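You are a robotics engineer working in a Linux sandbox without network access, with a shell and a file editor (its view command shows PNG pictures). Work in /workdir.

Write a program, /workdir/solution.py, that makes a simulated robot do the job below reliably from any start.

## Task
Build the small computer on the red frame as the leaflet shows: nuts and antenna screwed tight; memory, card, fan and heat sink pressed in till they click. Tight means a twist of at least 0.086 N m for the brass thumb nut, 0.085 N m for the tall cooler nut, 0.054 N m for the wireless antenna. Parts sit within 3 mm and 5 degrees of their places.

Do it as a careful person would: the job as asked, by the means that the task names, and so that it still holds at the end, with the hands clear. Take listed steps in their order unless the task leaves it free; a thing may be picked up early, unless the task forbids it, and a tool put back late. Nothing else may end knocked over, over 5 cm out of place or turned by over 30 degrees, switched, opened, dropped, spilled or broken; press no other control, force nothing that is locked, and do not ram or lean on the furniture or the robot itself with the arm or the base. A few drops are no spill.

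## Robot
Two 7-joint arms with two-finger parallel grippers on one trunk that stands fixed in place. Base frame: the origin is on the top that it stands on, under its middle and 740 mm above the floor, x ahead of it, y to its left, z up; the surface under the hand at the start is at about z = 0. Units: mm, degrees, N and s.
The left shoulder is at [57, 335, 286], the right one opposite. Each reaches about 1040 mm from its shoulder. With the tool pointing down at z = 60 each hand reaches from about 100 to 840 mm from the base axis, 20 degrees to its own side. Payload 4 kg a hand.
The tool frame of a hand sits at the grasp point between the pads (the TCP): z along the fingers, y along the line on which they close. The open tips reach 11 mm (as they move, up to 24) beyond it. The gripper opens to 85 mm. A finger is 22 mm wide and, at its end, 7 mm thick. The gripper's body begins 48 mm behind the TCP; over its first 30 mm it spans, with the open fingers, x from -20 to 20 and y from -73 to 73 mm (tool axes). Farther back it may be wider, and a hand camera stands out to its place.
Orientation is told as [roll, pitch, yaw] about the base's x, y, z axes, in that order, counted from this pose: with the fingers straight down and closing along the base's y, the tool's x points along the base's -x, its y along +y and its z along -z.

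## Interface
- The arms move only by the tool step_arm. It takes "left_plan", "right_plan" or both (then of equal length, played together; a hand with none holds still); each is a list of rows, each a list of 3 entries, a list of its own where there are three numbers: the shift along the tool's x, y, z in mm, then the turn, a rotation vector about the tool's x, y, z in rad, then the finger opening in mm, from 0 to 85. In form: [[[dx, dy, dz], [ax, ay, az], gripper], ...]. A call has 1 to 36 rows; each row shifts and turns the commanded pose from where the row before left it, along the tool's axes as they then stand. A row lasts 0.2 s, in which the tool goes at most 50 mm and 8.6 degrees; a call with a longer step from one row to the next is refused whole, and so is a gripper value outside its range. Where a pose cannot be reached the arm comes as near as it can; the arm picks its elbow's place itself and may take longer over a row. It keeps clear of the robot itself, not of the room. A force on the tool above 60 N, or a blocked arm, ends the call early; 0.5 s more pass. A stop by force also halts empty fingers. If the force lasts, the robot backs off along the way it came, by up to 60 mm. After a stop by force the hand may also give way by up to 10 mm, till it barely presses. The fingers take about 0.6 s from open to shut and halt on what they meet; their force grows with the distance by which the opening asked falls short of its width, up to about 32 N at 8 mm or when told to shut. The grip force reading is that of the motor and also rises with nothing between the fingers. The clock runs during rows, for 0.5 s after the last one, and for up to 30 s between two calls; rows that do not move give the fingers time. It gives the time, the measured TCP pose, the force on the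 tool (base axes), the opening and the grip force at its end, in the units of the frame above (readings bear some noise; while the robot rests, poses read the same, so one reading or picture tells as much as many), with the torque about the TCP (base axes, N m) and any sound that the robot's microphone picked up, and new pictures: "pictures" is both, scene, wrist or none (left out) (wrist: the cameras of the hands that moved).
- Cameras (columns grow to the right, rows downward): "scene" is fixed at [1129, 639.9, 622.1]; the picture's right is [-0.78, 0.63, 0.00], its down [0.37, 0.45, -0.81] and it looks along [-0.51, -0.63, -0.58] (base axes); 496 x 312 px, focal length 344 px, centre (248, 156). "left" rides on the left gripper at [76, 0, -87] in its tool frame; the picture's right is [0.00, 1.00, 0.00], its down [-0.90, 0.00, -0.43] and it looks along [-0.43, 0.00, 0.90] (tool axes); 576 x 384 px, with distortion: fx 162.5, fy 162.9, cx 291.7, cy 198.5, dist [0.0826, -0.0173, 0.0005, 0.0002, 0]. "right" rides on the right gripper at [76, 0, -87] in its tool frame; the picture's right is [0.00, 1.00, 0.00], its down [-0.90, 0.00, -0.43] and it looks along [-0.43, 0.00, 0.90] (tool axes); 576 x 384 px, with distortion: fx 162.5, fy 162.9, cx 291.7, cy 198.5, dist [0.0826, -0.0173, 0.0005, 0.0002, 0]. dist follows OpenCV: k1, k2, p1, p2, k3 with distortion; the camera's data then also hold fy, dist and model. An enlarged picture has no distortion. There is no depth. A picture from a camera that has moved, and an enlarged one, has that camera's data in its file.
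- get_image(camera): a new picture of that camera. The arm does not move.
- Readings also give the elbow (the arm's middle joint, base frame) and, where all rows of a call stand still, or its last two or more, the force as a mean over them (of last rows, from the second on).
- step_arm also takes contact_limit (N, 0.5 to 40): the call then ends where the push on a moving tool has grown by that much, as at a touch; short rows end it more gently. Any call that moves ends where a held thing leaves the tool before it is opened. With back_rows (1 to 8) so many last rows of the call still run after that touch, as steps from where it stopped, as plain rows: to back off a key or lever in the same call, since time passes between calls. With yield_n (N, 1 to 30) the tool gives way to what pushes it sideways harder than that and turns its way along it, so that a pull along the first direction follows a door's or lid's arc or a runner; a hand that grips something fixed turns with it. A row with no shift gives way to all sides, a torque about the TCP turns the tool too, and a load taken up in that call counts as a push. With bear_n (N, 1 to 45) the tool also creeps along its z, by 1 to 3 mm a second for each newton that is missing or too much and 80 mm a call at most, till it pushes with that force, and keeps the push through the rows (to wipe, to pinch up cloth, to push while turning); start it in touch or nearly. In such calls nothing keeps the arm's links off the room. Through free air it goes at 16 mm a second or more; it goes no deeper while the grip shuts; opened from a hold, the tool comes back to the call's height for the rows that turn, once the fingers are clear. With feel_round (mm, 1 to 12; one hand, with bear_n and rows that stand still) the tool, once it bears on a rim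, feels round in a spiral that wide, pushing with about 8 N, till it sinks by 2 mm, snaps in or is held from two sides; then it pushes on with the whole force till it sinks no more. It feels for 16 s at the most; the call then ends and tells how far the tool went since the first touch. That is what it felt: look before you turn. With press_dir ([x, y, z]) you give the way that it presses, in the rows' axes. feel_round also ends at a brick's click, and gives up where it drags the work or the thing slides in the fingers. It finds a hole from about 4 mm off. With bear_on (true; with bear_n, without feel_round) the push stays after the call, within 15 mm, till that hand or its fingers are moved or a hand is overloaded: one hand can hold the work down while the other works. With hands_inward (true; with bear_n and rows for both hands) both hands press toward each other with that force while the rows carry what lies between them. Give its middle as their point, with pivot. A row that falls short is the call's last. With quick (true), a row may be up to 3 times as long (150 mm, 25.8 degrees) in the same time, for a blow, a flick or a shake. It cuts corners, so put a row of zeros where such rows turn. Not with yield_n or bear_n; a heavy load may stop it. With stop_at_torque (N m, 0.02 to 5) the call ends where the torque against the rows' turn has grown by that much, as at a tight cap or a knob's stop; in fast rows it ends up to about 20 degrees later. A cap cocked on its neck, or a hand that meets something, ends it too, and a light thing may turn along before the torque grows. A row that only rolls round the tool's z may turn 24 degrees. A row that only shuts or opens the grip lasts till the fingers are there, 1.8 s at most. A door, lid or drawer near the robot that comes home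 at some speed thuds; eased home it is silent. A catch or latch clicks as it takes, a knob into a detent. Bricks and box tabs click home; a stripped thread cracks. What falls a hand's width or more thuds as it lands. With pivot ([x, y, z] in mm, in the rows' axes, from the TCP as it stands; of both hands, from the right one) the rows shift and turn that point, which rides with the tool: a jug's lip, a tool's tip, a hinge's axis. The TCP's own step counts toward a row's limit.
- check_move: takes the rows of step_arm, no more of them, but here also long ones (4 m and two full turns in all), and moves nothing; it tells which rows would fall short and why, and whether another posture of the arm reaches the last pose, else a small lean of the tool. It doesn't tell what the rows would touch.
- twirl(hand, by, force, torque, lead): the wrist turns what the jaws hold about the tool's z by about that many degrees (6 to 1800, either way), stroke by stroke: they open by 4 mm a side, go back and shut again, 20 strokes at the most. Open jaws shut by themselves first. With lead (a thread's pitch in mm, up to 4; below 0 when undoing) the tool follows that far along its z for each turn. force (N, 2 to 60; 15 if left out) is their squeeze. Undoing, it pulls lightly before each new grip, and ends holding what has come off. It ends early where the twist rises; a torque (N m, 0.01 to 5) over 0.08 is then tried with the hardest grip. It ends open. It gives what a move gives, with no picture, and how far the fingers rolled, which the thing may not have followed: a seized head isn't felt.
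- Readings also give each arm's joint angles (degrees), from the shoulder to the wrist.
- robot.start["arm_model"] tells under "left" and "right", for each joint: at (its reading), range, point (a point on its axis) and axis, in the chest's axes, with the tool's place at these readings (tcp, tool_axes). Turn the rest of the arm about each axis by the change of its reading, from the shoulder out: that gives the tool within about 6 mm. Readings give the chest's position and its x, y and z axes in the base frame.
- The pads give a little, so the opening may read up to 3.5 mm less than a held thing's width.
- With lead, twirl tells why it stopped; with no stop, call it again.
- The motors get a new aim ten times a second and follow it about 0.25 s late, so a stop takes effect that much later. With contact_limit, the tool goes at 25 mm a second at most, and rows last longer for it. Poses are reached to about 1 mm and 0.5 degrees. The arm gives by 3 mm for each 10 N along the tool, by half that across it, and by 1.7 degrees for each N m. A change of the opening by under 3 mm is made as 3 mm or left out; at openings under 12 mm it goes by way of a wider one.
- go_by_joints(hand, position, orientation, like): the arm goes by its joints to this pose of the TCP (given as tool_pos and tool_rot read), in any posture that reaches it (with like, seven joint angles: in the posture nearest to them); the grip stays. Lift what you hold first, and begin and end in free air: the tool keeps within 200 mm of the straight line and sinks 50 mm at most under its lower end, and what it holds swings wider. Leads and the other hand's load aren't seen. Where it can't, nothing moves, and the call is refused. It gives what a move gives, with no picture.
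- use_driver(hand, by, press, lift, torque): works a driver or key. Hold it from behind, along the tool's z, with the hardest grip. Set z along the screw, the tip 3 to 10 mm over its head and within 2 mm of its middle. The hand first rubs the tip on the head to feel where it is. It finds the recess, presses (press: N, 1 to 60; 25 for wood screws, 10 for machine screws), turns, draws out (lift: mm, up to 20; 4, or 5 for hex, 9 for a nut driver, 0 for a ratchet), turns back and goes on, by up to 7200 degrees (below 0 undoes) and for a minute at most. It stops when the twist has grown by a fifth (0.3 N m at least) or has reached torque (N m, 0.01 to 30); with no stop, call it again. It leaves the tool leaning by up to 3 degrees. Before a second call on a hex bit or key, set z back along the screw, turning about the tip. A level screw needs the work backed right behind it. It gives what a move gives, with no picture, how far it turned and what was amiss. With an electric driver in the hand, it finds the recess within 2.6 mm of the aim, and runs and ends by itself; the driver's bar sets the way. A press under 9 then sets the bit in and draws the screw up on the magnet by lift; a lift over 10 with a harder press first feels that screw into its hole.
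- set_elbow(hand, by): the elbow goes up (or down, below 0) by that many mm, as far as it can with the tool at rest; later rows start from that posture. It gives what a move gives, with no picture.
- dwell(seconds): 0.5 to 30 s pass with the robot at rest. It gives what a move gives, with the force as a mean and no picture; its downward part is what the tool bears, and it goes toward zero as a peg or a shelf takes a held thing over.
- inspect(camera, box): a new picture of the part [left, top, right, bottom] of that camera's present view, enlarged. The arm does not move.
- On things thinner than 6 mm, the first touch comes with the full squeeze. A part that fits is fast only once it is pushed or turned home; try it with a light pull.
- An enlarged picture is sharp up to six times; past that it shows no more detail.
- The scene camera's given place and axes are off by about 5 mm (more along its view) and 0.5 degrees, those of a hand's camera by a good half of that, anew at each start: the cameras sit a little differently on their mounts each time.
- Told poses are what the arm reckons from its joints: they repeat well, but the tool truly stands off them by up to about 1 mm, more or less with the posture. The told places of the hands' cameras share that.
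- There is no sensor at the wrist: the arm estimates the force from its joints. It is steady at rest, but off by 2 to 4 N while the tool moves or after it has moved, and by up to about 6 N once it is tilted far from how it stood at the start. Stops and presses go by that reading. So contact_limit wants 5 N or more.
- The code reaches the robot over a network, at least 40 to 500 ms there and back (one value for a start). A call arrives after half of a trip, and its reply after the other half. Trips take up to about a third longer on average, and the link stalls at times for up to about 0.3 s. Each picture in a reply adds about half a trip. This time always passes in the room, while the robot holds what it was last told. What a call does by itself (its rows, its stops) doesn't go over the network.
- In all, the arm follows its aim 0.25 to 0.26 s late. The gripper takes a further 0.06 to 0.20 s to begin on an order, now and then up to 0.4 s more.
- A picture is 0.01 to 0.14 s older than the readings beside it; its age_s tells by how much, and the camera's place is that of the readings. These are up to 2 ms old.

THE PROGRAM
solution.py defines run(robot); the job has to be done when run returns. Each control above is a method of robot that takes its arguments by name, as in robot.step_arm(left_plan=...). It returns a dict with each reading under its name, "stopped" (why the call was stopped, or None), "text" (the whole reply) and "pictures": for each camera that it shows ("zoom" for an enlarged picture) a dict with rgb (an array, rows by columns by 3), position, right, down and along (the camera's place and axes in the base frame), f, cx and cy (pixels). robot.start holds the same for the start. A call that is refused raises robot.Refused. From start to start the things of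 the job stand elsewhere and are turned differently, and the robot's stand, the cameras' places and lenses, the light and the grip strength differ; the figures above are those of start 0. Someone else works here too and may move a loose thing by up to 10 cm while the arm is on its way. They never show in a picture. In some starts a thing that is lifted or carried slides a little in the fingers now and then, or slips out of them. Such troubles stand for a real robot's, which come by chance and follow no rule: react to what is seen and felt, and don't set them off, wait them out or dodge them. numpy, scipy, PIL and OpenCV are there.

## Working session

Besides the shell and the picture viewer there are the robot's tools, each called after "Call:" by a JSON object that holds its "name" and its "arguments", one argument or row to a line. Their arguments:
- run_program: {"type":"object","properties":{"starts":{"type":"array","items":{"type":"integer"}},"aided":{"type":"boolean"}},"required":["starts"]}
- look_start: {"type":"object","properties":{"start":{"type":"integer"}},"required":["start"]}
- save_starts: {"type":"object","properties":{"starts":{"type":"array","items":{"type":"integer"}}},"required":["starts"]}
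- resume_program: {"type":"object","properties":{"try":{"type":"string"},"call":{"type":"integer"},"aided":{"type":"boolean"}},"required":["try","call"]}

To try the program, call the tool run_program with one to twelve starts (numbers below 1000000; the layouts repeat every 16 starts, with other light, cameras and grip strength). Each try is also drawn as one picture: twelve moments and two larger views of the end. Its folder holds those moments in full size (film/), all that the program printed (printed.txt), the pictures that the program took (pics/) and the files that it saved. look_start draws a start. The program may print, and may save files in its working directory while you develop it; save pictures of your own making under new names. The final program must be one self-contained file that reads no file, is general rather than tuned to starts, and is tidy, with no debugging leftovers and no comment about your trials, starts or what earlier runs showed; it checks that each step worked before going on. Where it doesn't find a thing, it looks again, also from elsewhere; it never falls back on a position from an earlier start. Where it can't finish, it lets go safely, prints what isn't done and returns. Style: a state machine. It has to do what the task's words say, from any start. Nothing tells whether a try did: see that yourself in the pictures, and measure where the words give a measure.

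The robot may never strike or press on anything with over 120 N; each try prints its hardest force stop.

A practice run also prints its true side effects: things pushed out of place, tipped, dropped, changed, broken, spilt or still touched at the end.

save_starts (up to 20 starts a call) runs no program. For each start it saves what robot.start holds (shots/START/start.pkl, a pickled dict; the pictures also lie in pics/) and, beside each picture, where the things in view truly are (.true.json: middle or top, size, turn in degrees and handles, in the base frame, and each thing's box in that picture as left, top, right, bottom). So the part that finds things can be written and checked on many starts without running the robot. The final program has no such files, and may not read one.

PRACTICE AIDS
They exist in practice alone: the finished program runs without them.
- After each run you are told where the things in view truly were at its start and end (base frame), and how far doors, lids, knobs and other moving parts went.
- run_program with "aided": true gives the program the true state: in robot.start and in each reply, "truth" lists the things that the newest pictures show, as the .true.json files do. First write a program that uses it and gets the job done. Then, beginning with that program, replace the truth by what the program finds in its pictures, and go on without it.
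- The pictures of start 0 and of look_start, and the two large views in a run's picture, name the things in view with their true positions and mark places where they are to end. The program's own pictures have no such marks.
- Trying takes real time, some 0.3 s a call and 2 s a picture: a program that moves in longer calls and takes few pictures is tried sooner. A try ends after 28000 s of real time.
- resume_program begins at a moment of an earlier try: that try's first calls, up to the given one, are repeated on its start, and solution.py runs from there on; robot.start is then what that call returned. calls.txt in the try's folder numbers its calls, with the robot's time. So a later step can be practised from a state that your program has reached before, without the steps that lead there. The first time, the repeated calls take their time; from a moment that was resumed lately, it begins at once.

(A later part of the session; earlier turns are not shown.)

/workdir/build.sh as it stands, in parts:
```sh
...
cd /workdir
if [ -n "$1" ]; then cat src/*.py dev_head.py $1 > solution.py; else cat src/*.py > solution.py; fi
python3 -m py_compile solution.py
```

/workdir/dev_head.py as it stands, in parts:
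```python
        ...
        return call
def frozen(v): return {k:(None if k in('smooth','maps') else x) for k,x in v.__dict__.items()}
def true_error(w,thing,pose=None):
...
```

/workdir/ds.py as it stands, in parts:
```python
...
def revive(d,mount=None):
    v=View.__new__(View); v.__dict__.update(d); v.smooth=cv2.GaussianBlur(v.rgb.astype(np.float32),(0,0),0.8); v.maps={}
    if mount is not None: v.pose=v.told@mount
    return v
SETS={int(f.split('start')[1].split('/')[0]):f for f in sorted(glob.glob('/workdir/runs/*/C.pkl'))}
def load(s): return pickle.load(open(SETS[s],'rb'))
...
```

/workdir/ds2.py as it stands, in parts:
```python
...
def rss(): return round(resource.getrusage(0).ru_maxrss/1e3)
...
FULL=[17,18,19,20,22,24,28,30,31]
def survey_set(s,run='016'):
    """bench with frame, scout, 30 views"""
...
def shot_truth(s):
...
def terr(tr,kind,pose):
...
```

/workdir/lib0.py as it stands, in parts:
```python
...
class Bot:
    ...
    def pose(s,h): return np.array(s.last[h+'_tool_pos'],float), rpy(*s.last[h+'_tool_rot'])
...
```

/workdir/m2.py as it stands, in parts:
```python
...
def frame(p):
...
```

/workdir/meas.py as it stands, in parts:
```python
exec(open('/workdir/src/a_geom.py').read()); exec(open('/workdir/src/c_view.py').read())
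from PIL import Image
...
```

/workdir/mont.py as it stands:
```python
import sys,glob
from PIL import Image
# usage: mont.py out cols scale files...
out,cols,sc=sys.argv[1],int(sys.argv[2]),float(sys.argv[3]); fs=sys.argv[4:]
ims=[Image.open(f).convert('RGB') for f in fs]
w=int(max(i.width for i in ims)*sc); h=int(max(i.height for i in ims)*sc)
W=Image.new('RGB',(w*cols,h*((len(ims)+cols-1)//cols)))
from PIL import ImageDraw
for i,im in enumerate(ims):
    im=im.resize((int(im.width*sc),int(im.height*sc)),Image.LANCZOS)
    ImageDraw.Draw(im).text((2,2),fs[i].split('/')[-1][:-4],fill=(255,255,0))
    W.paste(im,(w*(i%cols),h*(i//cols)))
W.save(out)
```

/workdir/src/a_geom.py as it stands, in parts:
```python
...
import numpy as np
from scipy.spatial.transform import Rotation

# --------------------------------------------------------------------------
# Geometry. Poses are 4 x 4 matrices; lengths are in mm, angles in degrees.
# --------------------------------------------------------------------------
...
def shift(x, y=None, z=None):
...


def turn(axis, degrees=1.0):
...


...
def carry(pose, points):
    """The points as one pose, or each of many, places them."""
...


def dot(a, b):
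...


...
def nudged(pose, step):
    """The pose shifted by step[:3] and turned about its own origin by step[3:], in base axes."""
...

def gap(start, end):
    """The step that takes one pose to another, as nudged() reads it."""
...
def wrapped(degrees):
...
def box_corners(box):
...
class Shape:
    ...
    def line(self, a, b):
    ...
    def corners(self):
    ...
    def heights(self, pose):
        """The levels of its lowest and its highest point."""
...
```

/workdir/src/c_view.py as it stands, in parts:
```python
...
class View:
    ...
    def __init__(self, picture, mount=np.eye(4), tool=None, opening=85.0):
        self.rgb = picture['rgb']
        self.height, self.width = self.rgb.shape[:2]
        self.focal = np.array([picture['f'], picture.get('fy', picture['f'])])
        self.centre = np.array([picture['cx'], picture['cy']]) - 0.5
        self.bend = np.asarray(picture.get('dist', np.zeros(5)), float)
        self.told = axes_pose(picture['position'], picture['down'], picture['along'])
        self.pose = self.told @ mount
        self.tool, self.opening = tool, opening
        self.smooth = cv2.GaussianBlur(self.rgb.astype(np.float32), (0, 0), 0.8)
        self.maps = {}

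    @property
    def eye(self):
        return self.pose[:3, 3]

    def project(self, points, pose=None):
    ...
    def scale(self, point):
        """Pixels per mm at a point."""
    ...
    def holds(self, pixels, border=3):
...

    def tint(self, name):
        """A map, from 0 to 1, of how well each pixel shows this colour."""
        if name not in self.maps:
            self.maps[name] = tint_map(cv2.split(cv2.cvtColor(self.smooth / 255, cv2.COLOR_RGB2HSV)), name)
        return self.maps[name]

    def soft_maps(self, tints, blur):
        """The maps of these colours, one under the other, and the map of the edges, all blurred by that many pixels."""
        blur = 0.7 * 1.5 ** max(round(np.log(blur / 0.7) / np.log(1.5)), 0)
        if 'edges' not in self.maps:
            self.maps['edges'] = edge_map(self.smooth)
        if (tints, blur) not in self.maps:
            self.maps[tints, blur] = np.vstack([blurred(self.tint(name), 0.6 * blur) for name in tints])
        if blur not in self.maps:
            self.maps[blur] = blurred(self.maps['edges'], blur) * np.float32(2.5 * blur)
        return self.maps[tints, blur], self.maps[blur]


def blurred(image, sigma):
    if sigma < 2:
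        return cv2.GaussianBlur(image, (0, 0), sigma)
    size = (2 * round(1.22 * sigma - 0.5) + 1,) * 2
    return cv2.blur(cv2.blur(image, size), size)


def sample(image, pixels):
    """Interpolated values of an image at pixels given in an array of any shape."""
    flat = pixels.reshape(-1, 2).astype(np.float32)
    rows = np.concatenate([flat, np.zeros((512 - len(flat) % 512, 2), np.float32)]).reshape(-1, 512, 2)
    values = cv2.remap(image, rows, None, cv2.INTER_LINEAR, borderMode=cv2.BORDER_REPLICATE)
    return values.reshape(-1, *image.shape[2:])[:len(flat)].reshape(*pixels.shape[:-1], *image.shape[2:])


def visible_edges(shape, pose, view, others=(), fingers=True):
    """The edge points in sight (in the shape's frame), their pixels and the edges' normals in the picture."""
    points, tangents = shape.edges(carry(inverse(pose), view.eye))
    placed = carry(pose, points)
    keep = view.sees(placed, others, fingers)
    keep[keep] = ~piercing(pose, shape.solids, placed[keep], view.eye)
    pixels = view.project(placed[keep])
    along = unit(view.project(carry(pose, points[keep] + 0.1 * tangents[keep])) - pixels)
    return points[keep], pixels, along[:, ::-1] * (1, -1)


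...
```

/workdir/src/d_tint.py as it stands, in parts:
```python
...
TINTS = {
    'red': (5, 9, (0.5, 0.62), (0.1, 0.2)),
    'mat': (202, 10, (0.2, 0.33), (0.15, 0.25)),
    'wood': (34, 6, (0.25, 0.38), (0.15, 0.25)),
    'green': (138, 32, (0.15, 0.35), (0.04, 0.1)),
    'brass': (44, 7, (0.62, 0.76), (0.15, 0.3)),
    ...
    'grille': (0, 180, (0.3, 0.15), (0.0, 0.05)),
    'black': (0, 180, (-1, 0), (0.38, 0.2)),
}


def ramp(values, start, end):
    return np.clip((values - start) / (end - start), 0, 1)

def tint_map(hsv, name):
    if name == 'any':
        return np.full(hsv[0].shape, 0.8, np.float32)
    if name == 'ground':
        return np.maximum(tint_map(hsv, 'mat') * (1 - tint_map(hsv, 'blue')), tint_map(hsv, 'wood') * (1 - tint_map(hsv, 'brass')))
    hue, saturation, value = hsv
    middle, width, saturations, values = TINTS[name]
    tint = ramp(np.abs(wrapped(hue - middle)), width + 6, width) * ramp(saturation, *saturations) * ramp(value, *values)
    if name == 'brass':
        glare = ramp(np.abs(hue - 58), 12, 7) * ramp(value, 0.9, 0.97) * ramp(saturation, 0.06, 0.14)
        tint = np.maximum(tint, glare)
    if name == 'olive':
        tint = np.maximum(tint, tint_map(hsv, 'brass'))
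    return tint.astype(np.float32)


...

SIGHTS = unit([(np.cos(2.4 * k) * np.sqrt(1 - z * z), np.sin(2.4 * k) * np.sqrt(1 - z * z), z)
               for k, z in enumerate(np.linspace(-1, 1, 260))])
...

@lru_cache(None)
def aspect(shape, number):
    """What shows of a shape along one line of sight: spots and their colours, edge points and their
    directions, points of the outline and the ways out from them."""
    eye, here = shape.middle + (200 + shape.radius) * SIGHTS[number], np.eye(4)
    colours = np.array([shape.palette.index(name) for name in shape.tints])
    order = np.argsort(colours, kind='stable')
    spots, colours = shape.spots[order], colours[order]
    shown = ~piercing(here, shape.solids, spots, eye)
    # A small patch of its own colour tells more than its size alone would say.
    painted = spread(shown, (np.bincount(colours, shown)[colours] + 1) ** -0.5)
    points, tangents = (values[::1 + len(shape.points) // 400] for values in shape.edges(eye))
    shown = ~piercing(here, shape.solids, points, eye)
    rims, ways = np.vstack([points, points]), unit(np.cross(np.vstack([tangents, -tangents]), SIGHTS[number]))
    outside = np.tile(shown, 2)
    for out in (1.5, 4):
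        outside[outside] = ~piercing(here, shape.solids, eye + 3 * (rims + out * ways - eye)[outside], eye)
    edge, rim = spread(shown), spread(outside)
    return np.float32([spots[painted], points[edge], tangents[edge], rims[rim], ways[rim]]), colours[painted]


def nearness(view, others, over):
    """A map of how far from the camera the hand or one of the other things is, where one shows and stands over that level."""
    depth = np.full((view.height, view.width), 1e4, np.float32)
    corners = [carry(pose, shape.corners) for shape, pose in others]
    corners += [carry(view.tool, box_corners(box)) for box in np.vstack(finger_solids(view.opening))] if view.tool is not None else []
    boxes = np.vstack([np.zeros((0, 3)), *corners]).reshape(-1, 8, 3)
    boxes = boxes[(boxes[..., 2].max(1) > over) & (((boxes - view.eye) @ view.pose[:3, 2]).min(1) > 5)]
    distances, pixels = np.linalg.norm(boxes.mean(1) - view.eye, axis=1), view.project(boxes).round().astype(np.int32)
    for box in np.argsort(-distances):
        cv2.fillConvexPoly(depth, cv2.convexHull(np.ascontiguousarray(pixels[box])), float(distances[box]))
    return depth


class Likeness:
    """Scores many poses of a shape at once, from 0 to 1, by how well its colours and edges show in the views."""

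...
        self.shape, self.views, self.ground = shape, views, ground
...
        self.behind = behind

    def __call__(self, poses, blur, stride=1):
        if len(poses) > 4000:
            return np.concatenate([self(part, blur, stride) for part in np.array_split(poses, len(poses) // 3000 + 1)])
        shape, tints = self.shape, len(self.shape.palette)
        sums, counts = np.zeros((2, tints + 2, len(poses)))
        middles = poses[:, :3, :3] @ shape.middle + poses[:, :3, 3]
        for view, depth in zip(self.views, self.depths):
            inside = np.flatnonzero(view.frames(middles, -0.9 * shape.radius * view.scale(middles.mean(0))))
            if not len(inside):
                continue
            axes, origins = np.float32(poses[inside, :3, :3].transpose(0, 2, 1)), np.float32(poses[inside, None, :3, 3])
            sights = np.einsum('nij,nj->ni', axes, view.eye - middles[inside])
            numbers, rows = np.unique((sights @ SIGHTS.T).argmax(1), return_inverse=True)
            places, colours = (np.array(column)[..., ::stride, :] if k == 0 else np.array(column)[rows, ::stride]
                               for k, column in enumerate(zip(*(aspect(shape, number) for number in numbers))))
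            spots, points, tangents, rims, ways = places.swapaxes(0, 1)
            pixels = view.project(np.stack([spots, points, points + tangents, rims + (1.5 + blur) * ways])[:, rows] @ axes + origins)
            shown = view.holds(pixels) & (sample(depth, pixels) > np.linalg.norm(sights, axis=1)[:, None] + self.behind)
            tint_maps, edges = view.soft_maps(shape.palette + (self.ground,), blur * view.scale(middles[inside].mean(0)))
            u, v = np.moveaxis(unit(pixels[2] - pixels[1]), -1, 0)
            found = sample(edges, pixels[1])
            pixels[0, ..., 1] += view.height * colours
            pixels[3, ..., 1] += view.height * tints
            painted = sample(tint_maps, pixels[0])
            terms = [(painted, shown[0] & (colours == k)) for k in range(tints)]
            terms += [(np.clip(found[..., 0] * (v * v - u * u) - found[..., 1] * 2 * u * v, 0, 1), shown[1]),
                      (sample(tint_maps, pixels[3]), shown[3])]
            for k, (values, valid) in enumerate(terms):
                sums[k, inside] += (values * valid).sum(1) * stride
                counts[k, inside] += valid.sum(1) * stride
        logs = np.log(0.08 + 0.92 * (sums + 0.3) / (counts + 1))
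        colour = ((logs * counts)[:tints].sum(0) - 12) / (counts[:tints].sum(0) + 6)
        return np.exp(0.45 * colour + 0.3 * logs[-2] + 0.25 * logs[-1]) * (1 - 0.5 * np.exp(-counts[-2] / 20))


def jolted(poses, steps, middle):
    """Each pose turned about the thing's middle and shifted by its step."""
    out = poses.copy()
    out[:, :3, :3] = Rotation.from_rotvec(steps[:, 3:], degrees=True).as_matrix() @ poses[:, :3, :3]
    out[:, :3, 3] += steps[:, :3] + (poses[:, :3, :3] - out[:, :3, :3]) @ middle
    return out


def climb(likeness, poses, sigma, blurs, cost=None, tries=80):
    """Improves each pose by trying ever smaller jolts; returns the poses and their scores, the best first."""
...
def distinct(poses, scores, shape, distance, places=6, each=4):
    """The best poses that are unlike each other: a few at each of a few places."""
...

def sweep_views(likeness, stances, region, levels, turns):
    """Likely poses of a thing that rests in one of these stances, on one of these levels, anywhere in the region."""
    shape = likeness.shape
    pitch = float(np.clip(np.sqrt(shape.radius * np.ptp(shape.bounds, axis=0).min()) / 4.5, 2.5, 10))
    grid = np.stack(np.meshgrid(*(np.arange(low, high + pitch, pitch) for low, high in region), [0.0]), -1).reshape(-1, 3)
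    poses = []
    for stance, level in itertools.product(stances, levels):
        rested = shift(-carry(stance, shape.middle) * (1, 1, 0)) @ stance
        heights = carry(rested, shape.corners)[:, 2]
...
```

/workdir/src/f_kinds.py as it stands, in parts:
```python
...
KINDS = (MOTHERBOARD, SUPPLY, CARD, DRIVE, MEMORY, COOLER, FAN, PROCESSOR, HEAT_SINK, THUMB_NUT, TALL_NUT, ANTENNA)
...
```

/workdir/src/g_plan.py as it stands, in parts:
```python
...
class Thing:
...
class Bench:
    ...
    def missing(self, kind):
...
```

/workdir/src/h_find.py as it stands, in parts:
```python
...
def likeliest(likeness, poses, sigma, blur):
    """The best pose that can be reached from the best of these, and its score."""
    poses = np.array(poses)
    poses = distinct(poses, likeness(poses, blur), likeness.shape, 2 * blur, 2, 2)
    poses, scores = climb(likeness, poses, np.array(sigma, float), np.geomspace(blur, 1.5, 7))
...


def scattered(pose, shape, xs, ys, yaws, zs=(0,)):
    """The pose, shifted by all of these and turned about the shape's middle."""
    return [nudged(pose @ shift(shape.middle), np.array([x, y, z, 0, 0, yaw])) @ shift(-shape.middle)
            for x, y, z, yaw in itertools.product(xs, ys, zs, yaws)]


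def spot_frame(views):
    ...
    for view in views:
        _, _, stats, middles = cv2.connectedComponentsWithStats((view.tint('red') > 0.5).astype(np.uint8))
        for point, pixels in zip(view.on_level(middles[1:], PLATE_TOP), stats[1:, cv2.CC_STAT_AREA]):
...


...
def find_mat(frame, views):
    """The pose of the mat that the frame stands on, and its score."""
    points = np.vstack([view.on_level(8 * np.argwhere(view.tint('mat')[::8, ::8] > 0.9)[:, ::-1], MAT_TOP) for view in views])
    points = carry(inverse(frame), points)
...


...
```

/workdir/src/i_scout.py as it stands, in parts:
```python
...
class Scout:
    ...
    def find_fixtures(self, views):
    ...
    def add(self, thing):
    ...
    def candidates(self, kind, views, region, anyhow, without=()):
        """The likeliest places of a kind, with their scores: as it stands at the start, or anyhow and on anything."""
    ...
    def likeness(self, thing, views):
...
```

View /workdir/v/a.png

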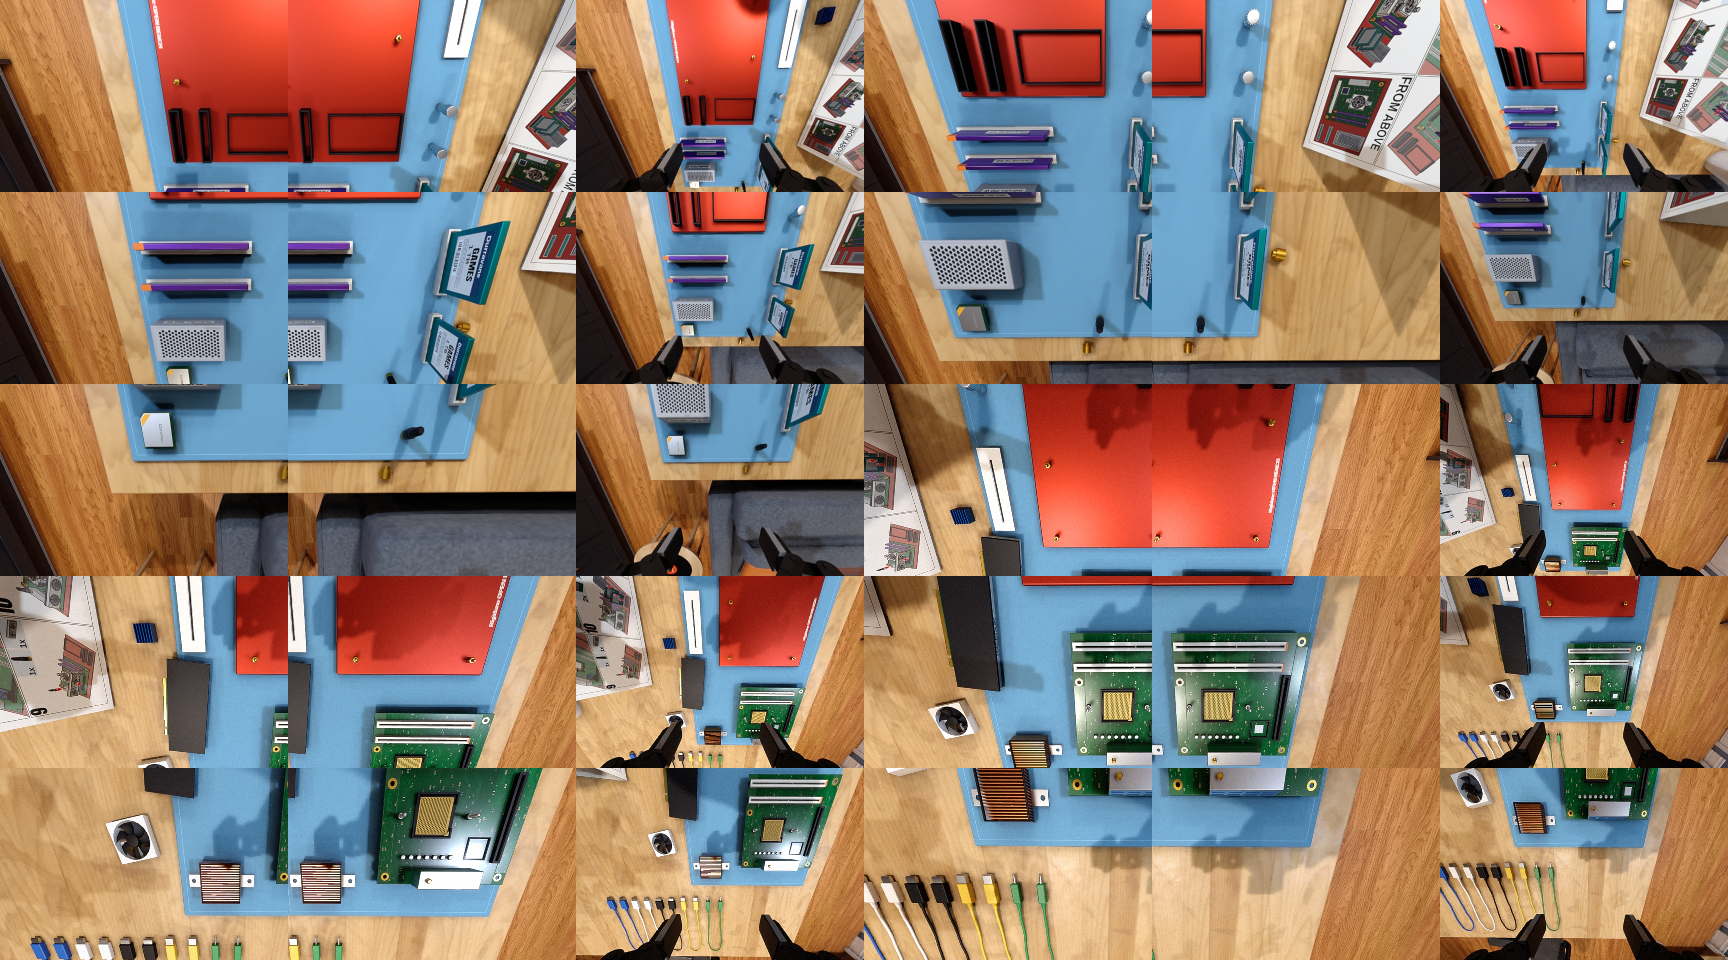

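```bash
cd /workdir; python3 - <<'E'
p='src/c_view.py'; s=open(p).read()
s=s.replace("""        self.smooth = cv2.GaussianBlur(self.rgb.astype(np.float32), (0, 0), 0.8)
        self.maps = {}

    @property
    def eye(self):
        return self.pose[:3, 3]
""","""        self.eye = self.pose[:3, 3]

    @cached_property
    def smooth(self):
        return smoothed(self.rgb)

    @cached_property
    def hsv(self):
        return cv2.split(cv2.cvtColor(cv2.GaussianBlur(self.rgb, (0, 0), 0.8), cv2.COLOR_RGB2HSV_FULL))

    @cached_property
    def edges(self):
        return edge_map(smoothed(self.rgb))
""")
a=s.index("    def tint(self, name):"); b=s.index("def visible_edges")
s=s[:a]+'''    def soft_maps(self, tints, blur):
        """The maps of these colours, one under the other, and that of the edges, blurred by so many pixels and
        shrunk to suit; also the factor by which they are shrunk."""
        shrink = 2 ** int(np.log2(max(blur / 1.1, 1)))

        def soft(image, sigma):
            small = cv2.resize(image, None, fx=1 / shrink, fy=1 / shrink, interpolation=cv2.INTER_AREA)
            return cv2.GaussianBlur(small, (0, 0), max(sigma / shrink, 0.3))

        return np.vstack([soft(tint_map(self.hsv, name), 0.6 * blur) for name in tints]), soft(self.edges, blur), shrink


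def smoothed(rgb):
    return cv2.GaussianBlur(rgb.astype(np.float32), (0, 0), 0.8)


def sample(image, pixels):
    """Interpolated values of an image at pixels given in an array of any shape."""
    rows = np.ascontiguousarray(pixels, np.float32).reshape(len(pixels), -1, 2)
    values = [cv2.remap(image, part, None, cv2.INTER_LINEAR, borderMode=cv2.BORDER_REPLICATE)
              for part in np.array_split(rows, len(rows) // 30000 + 1)]
    return np.concatenate(values).reshape(*pixels.shape[:-1], *image.shape[2:])


'''+s[b:]
open(p,'w').write(s)

p='src/d_tint.py'; s=open(p).read()
a=s.index("def tint_map"); b=s.index("SIGHTS = unit")
s=s[:a]+'''@lru_cache(None)
def tint_tables(name):
    middle, width, saturations, values = TINTS[name]
    levels = np.arange(256) / 255
    tables = ramp(np.abs(wrapped(358.6 * levels - middle)), width + 6, width), ramp(levels, *saturations), ramp(levels, *values)
    return np.uint8(np.round(255 * np.array(tables)))


def tint_map(hsv, name):
    """A map, from 0 to 255, of how well each pixel shows this colour."""
    def both(a, b):
        return cv2.multiply(a, b, scale=1 / 255)

    if name == 'any':
        return np.full_like(hsv[0], 200)
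    if name == 'ground':
        return cv2.max(both(tint_map(hsv, 'mat'), ~tint_map(hsv, 'blue')), both(tint_map(hsv, 'wood'), ~tint_map(hsv, 'brass')))
    hue, saturation, value = map(cv2.LUT, hsv, tint_tables(name))
    tint = both(both(hue, saturation), value)
    return cv2.max(tint, tint_map(hsv, ALSO[name])) if name in ALSO else tint


def edge_map(rgb):
    """Thin edges as vectors: their length (up to 1000) tells how clear an edge is, their angle is twice that of its normal."""
    across, down = (cv2.Sobel(rgb, cv2.CV_32F, *order, scale=1 / 8) for order in ((1, 0), (0, 1)))
    total = np.ones((1, 3), np.float32)
    doubled = cv2.transform(across * across - down * down, total), cv2.transform(2 * across * down, total)
    square, angle = cv2.cartToPolar(*doubled)
    pixels, normals = np.dstack(np.indices(square.shape, np.float32)[::-1]), np.dstack([np.cos(angle / 2), np.sin(angle / 2)])
    crest = (square >= sample(square, pixels + normals)) & (square >= sample(square, pixels - normals))
    clear = 1000 * crest * np.tanh(square / (4 + 0.022 * cv2.transform(rgb, total)) ** 2) / (square + 1e-6)
    return np.dstack([clear * part for part in doubled]).astype(np.int16)


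'''+s[b:]
s=s.replace("""    'black': (0, 180, (-1, 0), (0.38, 0.2)),
}
""","""    'black': (0, 180, (-1, 0), (0.38, 0.2)),
    'glare': (58, 7, (0.06, 0.14), (0.9, 0.97)),
}
ALSO = {'brass': 'glare', 'olive': 'brass'}
""")
s=s.replace("depth = np.full((view.height, view.width), 1e4, np.float32)","depth = np.full((view.height, view.width), 10000, np.int16)").replace("float(distances[box]))","int(distances[box]))")
a=s.index("class Likeness"); b=s.index("def jolted")
s=s[:a]+'''class Likeness:
    """Scores many poses of a shape at once, from 0 to 1, by how well its colours and edges show in the views.

    Other things hide it if they stand over the given level, unless they are that far behind it.
    """

    def __init__(self, shape, views, others=(), behind=1e3, over=-1.0, ground='ground'):
        self.shape, self.views, self.behind = shape, views, behind
        self.tints = shape.palette + (ground,)
        self.depths = [nearness(view, others, over) for view in views]
        self.maps = {}

    def soft_maps(self, view, blur):
        blur = 0.7 * 1.5 ** max(round(np.log(blur / 0.7) / np.log(1.5)), 0)
        if self.maps.get(view, (None,))[0] != blur:
            self.maps[view] = blur, *view.soft_maps(self.tints, blur)
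        return self.maps[view]

    def chosen(self, middles, most):
        """For each view, the numbers of the places for which it is among the best."""
        faults = []
        for view, depth in zip(self.views, self.depths):
            pixels, distances = view.project(middles), np.linalg.norm(middles - view.eye, axis=1)
            inset = np.minimum(pixels, (view.width, view.height) - pixels).min(1) * distances / view.focal[0] / self.shape.radius
            hidden = sample(depth, pixels) < distances + self.behind
            faults.append(np.where(inset > -0.9, distances + 150 * np.clip(0.8 - inset, 0, 2) + 150 * hidden, np.inf))
        worst = np.sort(faults, axis=0)[:most][-1]
        return [np.flatnonzero(np.isfinite(fault) & (fault <= worst)) for fault in faults]

    def __call__(self, poses, blur, stride=1, most=5):
        if len(poses) > 1500 * stride:
            return np.concatenate([self(part, blur, stride, most) for part in np.array_split(poses, len(poses) // (1200 * stride) + 1)])
        shape, tints = self.shape, len(self.shape.palette)
        sums, counts = np.zeros((2, tints + 2, len(poses)))
        middles = poses[:, :3, :3] @ shape.middle + poses[:, :3, 3]
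        for view, depth, inside in zip(self.views, self.depths, self.chosen(middles, most)):
            if not len(inside):
                continue
            axes, origins = np.float32(poses[inside, :3, :3].transpose(0, 2, 1)), np.float32(poses[inside, None, :3, 3])
            sights = np.einsum('nij,nj->ni', axes, view.eye - middles[inside])
            numbers, rows = np.unique(np.float32(sights).dot(SIGHTS.T.astype(np.float32)).argmax(1), return_inverse=True)
            places, colours = (np.array(column) for column in zip(*(aspect(shape, number) for number in numbers)))
            spots, points, tangents, rims, ways = places[..., ::stride, :].swapaxes(0, 1)
            places = np.hstack([spots, rims + (1.5 + blur) * ways, points, points + tangents])[rows] @ axes + origins
            pixels = view.project(places).reshape(len(inside), 4, -1, 2).swapaxes(0, 1)
            shown = view.holds(pixels[:3]) & (np.stack([sample(depth, part) for part in pixels[:3]])
                                              > np.linalg.norm(sights, axis=1)[:, None] + self.behind)
            width, tint_maps, edges, shrink = self.soft_maps(view, blur * view.scale(view.eye + 0 * middles[0]) * 20 / np.linalg.norm(sights, axis=1).mean())
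            u, v = np.moveaxis(pixels[3] - pixels[2], -1, 0)
            pixels = (pixels[:3] + 0.5) / shrink - 0.5
            found, colours = sample(edges, pixels[2]), colours[rows, ::stride]
            along = (found[..., 0] * (v * v - u * u) - found[..., 1] * (2 * u * v)) / (u * u + v * v + 1e-9)
            pixels[0, ..., 1] += len(edges) * colours
            pixels[1, ..., 1] += len(edges) * tints
            painted = sample(tint_maps, pixels[0]) / np.float32(255)
            terms = [(painted, shown[0] & (colours == k)) for k in range(tints)]
            terms += [(sample(tint_maps, pixels[1]) / np.float32(255), shown[1]), (np.clip(along * (width / 400), 0, 1), shown[2])]
            for k, (values, valid) in enumerate(terms):
                sums[k, inside] += np.einsum('ij,ij->i', values, valid) * stride
                counts[k, inside] += np.count_nonzero(valid, axis=1) * stride
        logs = np.log(0.08 + 0.92 * (sums + 0.3) / (counts + 1))
        colour = ((logs * counts)[:tints].sum(0) - 12) / (counts[:tints].sum(0) + 6)
        return np.exp(0.45 * colour + 0.25 * logs[-2] + 0.3 * logs[-1]) * (1 - 0.5 * np.exp(-counts[-1] / 20))


'''.replace("blur * view.scale(view.eye + 0 * middles[0]) * 20 / np.linalg.norm(sights, axis=1).mean()","blur * view.focal[0] / np.linalg.norm(sights, axis=1).mean()")+s[b:]
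a=s.index("def sweep_views")
s=s[:a]+'''def likely_places(likeness, grid, level, blur):
    """The points of the grid over which, at that level, most views show the shape's colours and not the ground."""
    shows, seen, tops = np.zeros(len(grid)), np.zeros(len(grid)), grid + level * Z
    for view, depth, inside in zip(likeness.views, likeness.depths, likeness.chosen(tops, 5)):
        if len(inside):
            pixels, distances = view.project(tops[inside]), np.linalg.norm(tops[inside] - view.eye, axis=1)
            clear = view.holds(pixels) & (sample(depth, pixels) > distances + likeness.behind)
            _, maps, edges, shrink = likeness.soft_maps(view, blur * view.focal[0] / distances.mean())
            maps = maps.reshape(-1, *edges.shape[:2]) / np.float32(255)
            ground = maps[-1] * (likeness.tints[-1] != 'any')
            shows[inside] += clear * sample(np.minimum(maps[:-1].sum(0), 1 - ground), (pixels + 0.5) / shrink - 0.5)
            seen[inside] += clear
    shares = shows / (seen + 0.5)
    return grid[np.argsort(-shares)[:min((shares > 0.3).sum(), 700)]]


def sweep_views(likeness, stances, region, levels, turns):
    """Likely poses of a thing that rests in one of these stances, on one of these levels, anywhere in the region."""
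    shape = likeness.shape
    pitch = float(np.clip(np.sqrt(shape.radius * np.ptp(shape.bounds, axis=0).min()) / 4.5, 2.5, 12))
    grid = np.stack(np.meshgrid(*(np.arange(low, high + pitch, pitch) for low, high in region), [0.0]), -1).reshape(-1, 3)
    poses = []
    for stance, level in itertools.product(stances, levels):
        rested = shape.rested(shift(-carry(stance, shape.middle)) @ stance, level)
        whole = 360 / turns if abs(stance[2, 2]) > 0.9 else 360
        yawed = [turn(Z, yaw) @ rested for yaw in np.arange(0, whole, min(np.degrees(1.4 * pitch / shape.radius), 24))]
        places = likely_places(likeness, grid, shape.heights(rested)[1], 0.6 * pitch)
        batch = np.tile(yawed, (len(places), 1, 1))
        batch[:, :3, 3] += np.repeat(places, len(yawed), 0)
        if len(batch):
            poses.append(batch[np.argsort(-likeness(batch, 0.6 * pitch, stride=4, most=3))[:600]])
    if not poses:
        return np.zeros((0, 4, 4)), np.zeros(0)
    poses = np.concatenate(poses)
    scores = likeness(poses, 0.5 * pitch)

    def afloat(trials):
        lowest = (trials[:, 2, :3] @ box_corners(shape.bounds).T).min(1) + trials[:, 2, 3]
        return 0.02 * (np.maximum(min(levels) - 5 - lowest, 0) + np.maximum(lowest - max(levels) - 4, 0))

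    spin, blurs = np.degrees(pitch / shape.radius), np.geomspace(0.5 * pitch, 0.7, 8)
    sigma = 0.7 * np.array([pitch, pitch, pitch, 1.5 * spin, 1.5 * spin, spin])
    poses, scores = climb(likeness, distinct(poses, scores, shape, 2 * pitch, 6, 3), sigma, blurs[:3], afloat, 50)
    return climb(likeness, distinct(poses, scores, shape, 2 * pitch, 4, 2), sigma * blurs[3] / blurs[0], blurs[3:], afloat, 60)
'''
open(p,'w').write(s)
p='src/h_find.py'; s=open(p).read()
s=s.replace("(view.tint('red') > 0.5)","(tint_map(view.hsv, 'red') > 128)").replace("view.tint('mat')[::8, ::8] > 0.9","tint_map(view.hsv, 'mat')[::8, ::8] > 230")
s=s.replace("distinct(poses, likeness(poses, blur), likeness.shape","distinct(poses, likeness(poses, blur, stride=2), likeness.shape")
s=s.replace("""    return [nudged(pose @ shift(shape.middle), np.array([x, y, z, 0, 0, yaw])) @ shift(-shape.middle)
            for x, y, z, yaw in itertools.product(xs, ys, zs, yaws)]""","""    steps = np.array(list(itertools.product(xs, ys, zs, (0,), (0,), yaws)), float)
    return list(jolted(np.tile(pose, (len(steps), 1, 1)), steps, shape.middle))""")
open(p,'w').write(s)
p='src/a_geom.py'; s=open(p).read()
s=s.replace("""from scipy.spatial.transform import Rotation
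""","""from scipy.spatial.transform import Rotation

cv2.setNumThreads(1)
""")
open(p,'w').write(s)
p='ds.py'; s=open(p).read()
s=s.replace("v.__dict__.update(d); v.smooth=cv2.GaussianBlur(v.rgb.astype(np.float32),(0,0),0.8); v.maps={}","v.__dict__.update({k:x for k,x in d.items() if x is not None or k=='tool'})").replace("v.pose=v.told@mount\n","v.pose=v.told@mount\n    v.eye=v.pose[:3,3]\n")
open(p,'w').write(s)
p='dev_head.py'; s=open(p).read()
s=s.replace("{k:(None if k in('smooth','maps') else x) for k,x in v.__dict__.items()}","{k:x for k,x in v.__dict__.items() if k not in('smooth','hsv','edges')}")
open(p,'w').write(s)
E
cat > t9.py <<'E'
from ds2 import *
import cProfile,pstats
mode=sys.argv[1]
for s in [int(a) for a in sys.argv[2:]] or FULL:
    t0=time.process_time(); b,sc,views=survey_set(s); t1=time.process_time(); tr=shot_truth(s)
    pr=cProfile.Profile()
    if len(sys.argv)==3: pr.enable()
    vs=views[2::3] if mode=='w' else [v for k,v in enumerate(views) if k%3<2]; del views
    sc.find_fixtures(vs); line=['mat %s leaf %s'%(gap(b.frame.pose,b.mat.pose)[:2].round(),[gap(b.frame.pose,f.pose)[[0,1,5]].round() for f in b.fixtures])]
    region=np.transpose([b.mat.corners.min(0) - (110, 30, 0), b.mat.corners.max(0) + 30])[:2]
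    for kind in KINDS:
        r=sc.candidates(kind,vs,region,False); n=b.missing(kind); txt=kind.name[:3]+kind.name[-1]
        for k,(p,c) in enumerate(r[:n+1]):
            e=terr(tr,kind,p)
            if k<n: sc.add(Thing(kind.shape,p,kind)); txt+=' %.2f/%.0f%s'%(c,e,'!!' if e>8 else '')
            else: txt+=' (%.2f%s)'%(c,'!' if e<8 else '')
        line.append(txt+(' MISSING' if len(r)<n else ''))
    print(s,'%.0f+%.0fs %dMB'%(t1-t0,time.process_time()-t1,rss()),'|'.join(line),flush=True)
    if len(sys.argv)==3: pr.disable(); pstats.Stats(pr).sort_stats('tottime').print_stats(16)
E
export OMP_NUM_THREADS=1; python3 t9.py z 22 2>&1 | cut -c1-450 & python3 t9.py w 22 2>&1 | head -1; wait
```

```text
22 0+21s 204MB mat [-19.  50.] leaf [array([-272.,   71.,   -4.])]|motd 0.72/2 (0.37)|powy 0.80/2 (0.50)|grad 0.66/1 (0.44)|drie 0.62/3 0.55/3|meme 0.61/2 0.54/4 (0.49)|coor 0.77/1 (0.53)|fann 0.81/1 (0.42)|pror 0.51/2 (0.39)|heak 0.56/2 (0.45)|brat 0.52/2 0.46/4 (0.32)|talt 0.79/2 0.78/2 (0.68)|anta 0.56/1 (0.54)
22 0+23s 263MB mat [-19. 100.] leaf [array([-270.,   62.,   -4.])]|motd 0.74/2 (0.39)|powy 0.83/3 (0.53)|grad 0.69/2 (0.47)|drie 0.69/2 0.68/3 (0.38)|meme 0.68/3 0.66/2 (0.53)|coor 0.77/2 (0.52)|fann 0.83/2 (0.41)|pror 0.78/2 (0.37)|heak 0.64/3 (0.44)|brat 0.57/1 0.49/6 (0.33)|talt 0.84/2 0.79/2 (0.65)|anta 0.60/1 (0.55)
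         2623690 function calls (2618518 primitive calls) in 23.581 seconds

   Ordered by: internal time
   List reduced from 364 to 16 due to restriction <16>

   ncalls  tottime  percall  cumtime  percall filename:lineno(function)
  240/147    4.022    0.017   19.754    0.134 /workdir/src/d_tint.py:141(__call__)
    22066    2.667    0.000    2.667    0.000 {remap}
8263/3206    2.307    0.000    3.643    0.001 /workdir/src/d_tint.py:40(tint_map)
    62493    1.913    0.000    1.913    0.000 {method 'reduce' of 'numpy.ufunc' objects}
     8811    1.538    0.000    1.838    0.000 /workdir/src/c_view.py:33(project)
    16526    1.245    0.000    1.245    0.000 {multiply}
    54640    1.082    0.000    1.082    0.000 {built-in method numpy.ascontiguousarray}
     4236    1.079    0.000    1.079    0.000 {GaussianBlur}
     4764    0.701    0.000    1.993    0.000 /workdir/src/a_geom.py:133(piercing)
      243    0.563    0.002    2.478    0.010 /workdir/src/d_tint.py:130(chosen)
     4176    0.514    0.000    0.514    0.000 {resize}
    45816    0.318    0.000    0.318    0.000 {built-in method numpy.array}
    14317    0.308    0.000    0.308    0.000 {built-in method numpy._core._multiarray_umath.c_einsum}
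    21906    0.289    0.000    4.596    0.000 /workdir/src/c_view.py:89(sample)
     4474    0.250    0.000    0.250    0.000 {method 'dot' of 'numpy.ndarray' objects}
     3191    0.247    0.000    0.247    0.000 /workdir/src/c_view.py:57(holds)
```

```bash
cd /workdir; export OMP_NUM_THREADS=1; (timeout 280 python3 t9.py w 17 18 19 20 & timeout 280 python3 t9.py w 24 28 30 31; wait) 2>&1 | cut -c1-450
```

```text
24 3+18s 193MB mat [-19.  50.] leaf [array([-283.,   -5.,    1.])]|motd 0.70/1 (0.40)|powy 0.80/5 (0.53)|grad 0.68/4 (0.50)|drie 0.64/4 0.53/11!! (0.44)|meme 0.67/3 0.65/3 (0.53)|coor 0.77/1 (0.53)|fann 0.73/1 (0.47)|pror 0.61/3 (0.38)|heak 0.45/1|brat 0.44/4 0.40/9!! (0.35)|talt 0.73/3 0.72/3 (0.68)|anta 0.63/5 (0.51)
17 4+19s 202MB mat [-20.  51.] leaf [array([-287.,   10.,   12.])]|motd 0.74/1 (0.43)|powy 0.81/2 (0.47)|grad 0.70/3 (0.50)|drie 0.64/2 0.63/2 (0.42)|meme 0.62/2 0.59/5 (0.52)|coor 0.77/1 (0.52)|fann 0.83/1 (0.40)|pror 0.56/2 (0.39)|heak 0.44/5 (0.41)|brat 0.50/2 0.44/656!! (0.43!)|talt 0.75/3 0.70/3 (0.66)|anta 0.55/609!! (0.50!)
28 3+16s 212MB mat [-20.  50.] leaf [array([-277.,  158.,    2.])]|motd 0.64/3 (0.37)|powy 0.68/1 (0.44)|grad 0.57/1 (0.55)|drie 0.48/3 0.48/3|meme 0.53/2 0.52/5 (0.45)|coor 0.72/1 (0.57)|fann 0.75/1 (0.47)|pror 0.41/546!! (0.35)|heak 0.36/2 (0.35)|brat 0.32/150!! 0.31/218!! (0.30)|talt 0.74/2 0.73/2 (0.65)|anta 0.64/185!! (0.57)
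18 3+16s 213MB mat [-19.  50.] leaf [array([-256.,  130.,    3.])]|motd 0.72/2 (0.39)|powy 0.79/1 (0.49)|grad 0.67/1 (0.52)|drie 0.63/2 0.55/2 (0.38)|meme 0.64/2 0.57/4 (0.49)|coor 0.77/1 (0.52)|fann 0.70/1 (0.43)|pror 0.61/1 (0.41)|heak 0.68/0 (0.31)|brat 0.63/0 0.47/4 (0.42)|talt 0.78/1 0.77/4 (0.62)|anta 0.61/0 (0.55)
30 3+14s 218MB mat [-19.  50.] leaf [array([-249.,  184.,   -1.])]|motd 0.71/1 (0.38)|powy 0.82/3 (0.57)|grad 0.72/2 (0.47)|drie 0.63/2 0.58/3|meme 0.67/2 0.61/2 (0.51)|coor 0.77/1 (0.53)|fann 0.74/1 (0.53)|pror 0.54/2 (0.36)|heak 0.63/2 (0.45)|brat 0.58/1 0.56/2 (0.38)|talt 0.79/2 0.73/3 (0.61)|anta 0.59/2 (0.51)
19 3+16s 215MB mat [-20.  50.] leaf [array([-265.,  136.,   -8.])]|motd 0.68/2 (0.39)|powy 0.79/2 (0.47)|grad 0.55/1 (0.51)|drie 0.60/1 0.54/2 (0.38)|meme 0.65/3 0.63/2 (0.49)|coor 0.75/1 (0.51)|fann 0.75/1 (0.45)|pror 0.51/3 (0.36)|heak 0.46/3 (0.41)|brat 0.55/2 0.55/1 (0.33)|talt 0.80/1 0.78/4 (0.60)|anta 0.58/1 (0.51)
31 3+15s 224MB mat [-20.  50.] leaf [array([-278.,   71.,   -8.])]|motd 0.71/1 (0.38)|powy 0.80/1 (0.47)|grad 0.70/1 (0.51)|drie 0.62/2 0.58/3 (0.38)|meme 0.59/2 0.54/4 (0.47)|coor 0.80/1 (0.49)|fann 0.75/1 (0.38)|pror 0.53/2 (0.36)|heak 0.71/1|brat 0.51/1 0.39/3 (0.32)|talt 0.79/1 0.78/2 (0.61)|anta 0.54/2 (0.51)
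20 3+14s 222MB mat [-20.  18.] leaf [array([-282.,   50.,   -6.])]|motd 0.71/2 (0.40)|powy 0.80/2 (0.53)|grad 0.63/2 (0.44)|drie 0.65/3 0.63/3 (0.41)|meme 0.64/1 0.61/2 (0.47)|coor 0.74/1 (0.56)|fann 0.71/1 (0.48)|pror 0.53/2 (0.37)|heak 0.57/1 (0.40)|brat 0.54/2 0.51/2 (0.48)|talt 0.79/3 0.74/2 (0.68)|anta 0.55/3 (0.48)
```

```bash
cd /workdir; export OMP_NUM_THREADS=1; sed -i 's/vs=views\[2::3\] if mode==.w. else \[v for k,v in enumerate(views) if k%3<2\]; del views/sc.find_fixtures(views[2::3]); vs=views[2::3] if mode=="w" else [v for k,v in enumerate(views) if k%3<2]; del views/; s/^    sc.find_fixtures(vs); line/    line/; s/else: txt+=. (%.2f%s).%(c,.!. if e<8 else ..)/else: txt+=" (%.2f%s)"%(c,"!" if e<8 else (carry(p,kind.shape.middle)-b.frame.pose[:3,3]).round() if c>.45 and kind.shape.radius<40 else "")/' t9.py; (timeout 280 python3 t9.py z 17 18 19 20 & timeout 280 python3 t9.py z 24 28 30 31; wait) 2>&1 | cut -c1-500
```

```text
24 0+19s 213MB mat [-19.  50.] leaf [array([-283.,   -5.,    1.])]|motd 0.76/2 (0.36)|powy 0.82/3 (0.63)|grad 0.71/2 (0.51)|drie 0.71/4 0.62/8!! (0.54)|meme 0.73/3 0.68/6 (0.57)|coor 0.78/1 (0.54)|fann 0.86/0 (0.43)|pror 0.85/3 (0.40)|heak 0.56/3|brat 0.50/8 0.38/60!! (0.33)|talt 0.72/5 0.65/147!! (0.64[-294.  207.   15.])|anta 0.67/5 (0.55[  78. -148.    7.])
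17 0+22s 213MB mat [-20.  51.] leaf [array([-287.,   10.,   12.])]|motd 0.78/1 (0.45)|powy 0.88/2 (0.49)|grad 0.74/2 (0.49)|drie 0.68/1 0.62/3|meme 0.69/2 0.64/2 (0.57)|coor 0.77/1 (0.53)|fann 0.87/1 (0.39)|pror 0.78/2 (0.37)|heak 0.50/5 (0.41)|brat 0.65/2 0.59/3 (0.35)|talt 0.80/4 0.77/2 (0.72[ -4. 293.  11.])|anta 0.56/607!! (0.55[  -7. -149.   15.])
28 0+21s 247MB mat [-20.  50.] leaf [array([-277.,  158.,    2.])]|motd 0.68/1 (0.37)|powy 0.80/1 (0.50)|grad 0.56/451!! (0.55)|drie 0.72/2 0.65/7 (0.42)|meme 0.65/4 0.62/2 (0.53)|coor 0.74/2 (0.51)|fann 0.74/1 (0.51[  4. 264.  16.])|pror 0.40/480!! (0.37)|heak 0.48/7 (0.41)|brat 0.41/527!! 0.38/162!! (0.37)|talt 0.77/5 0.75/1 (0.69[-164. -400.   27.])|anta 0.63/181!! (0.61[  24. -315.   15.])
18 0+20s 249MB mat [-19.  50.] leaf [array([-256.,  130.,    3.])]|motd 0.75/1 (0.40)|powy 0.85/2 (0.49)|grad 0.79/2 (0.59)|drie 0.69/2 0.66/2 (0.48)|meme 0.71/4 0.66/2 (0.59)|coor 0.75/1 (0.54)|fann 0.81/1 (0.41)|pror 0.80/2 (0.40)|heak 0.75/3 (0.38)|brat 0.80/1 0.47/6 (0.46[-193.  376.   17.])|talt 0.83/5 0.79/1 (0.58[-132.    9.   14.])|anta 0.65/1 (0.54[ 84. 412.   7.])
30 0+19s 257MB mat [-19.  50.] leaf [array([-249.,  184.,   -1.])]|motd 0.77/2 (0.36)|powy 0.84/2 (0.56)|grad 0.77/1 (0.51)|drie 0.72/3 0.66/2 (0.48)|meme 0.77/2 0.68/5 (0.56)|coor 0.74/3 (0.49)|fann 0.81/1 (0.48[  5. 266.  14.])|pror 0.84/2 (0.43)|heak 0.78/1 (0.46[  40. -313.   12.])|brat 0.79/2 0.71/1 (0.41)|talt 0.86/3 0.80/3 (0.72[ -1. 293.  11.])|anta 0.62/3 (0.54[ -39. -280.    9.])
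19 0+21s 256MB mat [-20.  50.] leaf [array([-265.,  136.,   -8.])]|motd 0.72/1 (0.40)|powy 0.84/2 (0.48)|grad 0.69/2 (0.50)|drie 0.66/1 0.66/3 (0.50)|meme 0.70/4 0.68/4 (0.54)|coor 0.75/2 (0.51)|fann 0.81/0 (0.47[ -58. -235.   18.])|pror 0.77/1|heak 0.61/1 (0.49[ -27. -152.   13.])|brat 0.71/2 0.66/1 (0.35)|talt 0.83/5 0.83/1 (0.63[-146.  -49.   11.])|anta 0.62/2 (0.52[  59. -148.    7.])
31 0+19s 260MB mat [-20.  50.] leaf [array([-278.,   71.,   -8.])]|motd 0.75/2 (0.39)|powy 0.85/1 (0.45)|grad 0.78/1 (0.51)|drie 0.70/3 0.70/4|meme 0.69/3 0.64/3 (0.55)|coor 0.76/2 (0.51)|fann 0.83/2 (0.41)|pror 0.80/1 (0.38)|heak 0.84/1|brat 0.78/2 0.51/3 (0.35)|talt 0.86/2 0.80/1 (0.72[-144.  390.   10.])|anta 0.60/3 (0.56[  38. -149.   12.])
20 0+21s 259MB mat [-20.  18.] leaf [array([-282.,   50.,   -6.])]|motd 0.73/1 (0.40)|powy 0.86/2 (0.50)|grad 0.73/1 (0.49)|drie 0.70/3 0.69/2 (0.45)|meme 0.73/1 0.66/1 (0.57)|coor 0.73/1 (0.52)|fann 0.80/1 (0.47[-262. -435.   11.])|pror 0.79/2 (0.39)|heak 0.73/2 (0.39)|brat 0.74/2 0.68/2 (0.45[-206. -428.    8.])|talt 0.83/4 0.74/181!! (0.72!)|anta 0.60/3 (0.53[ -40. -273.   10.])
```

```bash
cd /workdir; python3 mont.py v/b.png 4 0.75 runs/016_start28/pics/0{20,21,23,24,26,27,29,30}_zoom.png runs/016_start28/pics/0{47,48,50,51}_zoom.png 2>&1 | tail -1; ls runs/016_start28/pics | grep png | tr '\n' ' '
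```

```text
FileNotFoundError: [Errno 2] No such file or directory: 'runs/016_start28/pics/026_zoom.png'
000_left.png 000_right.png 000_scene.png 007_zoom.png 010_zoom.png 012_zoom.png 015_zoom.png 016_zoom.png 019_zoom.png 020_zoom.png 021_zoom.png 023_zoom.png 024_zoom.png 025_zoom.png 027_zoom.png 028_zoom.png 029_zoom.png 032_zoom.png 033_zoom.png 034_zoom.png 036_zoom.png 037_zoom.png 038_zoom.png 043_zoom.png 045_zoom.png 048_zoom.png 051_zoom.png 052_zoom.png 054_zoom.png 055_zoom.png 057_zoom.png 059_zoom.png 060_zoom.png 061_zoom.png 063_zoom.png 064_zoom.png 065_zoom.png 068_zoom.png 069_zoom.png 070_zoom.png 072_zoom.png 073_zoom.png 074_zoom.png 
```

```bash
cd /workdir; python3 mont.py v/b.png 3 0.9 runs/016_start28/pics/0{27,28,32,33,36,37,59,60,64}_zoom.png
```

```text
(no output)
```

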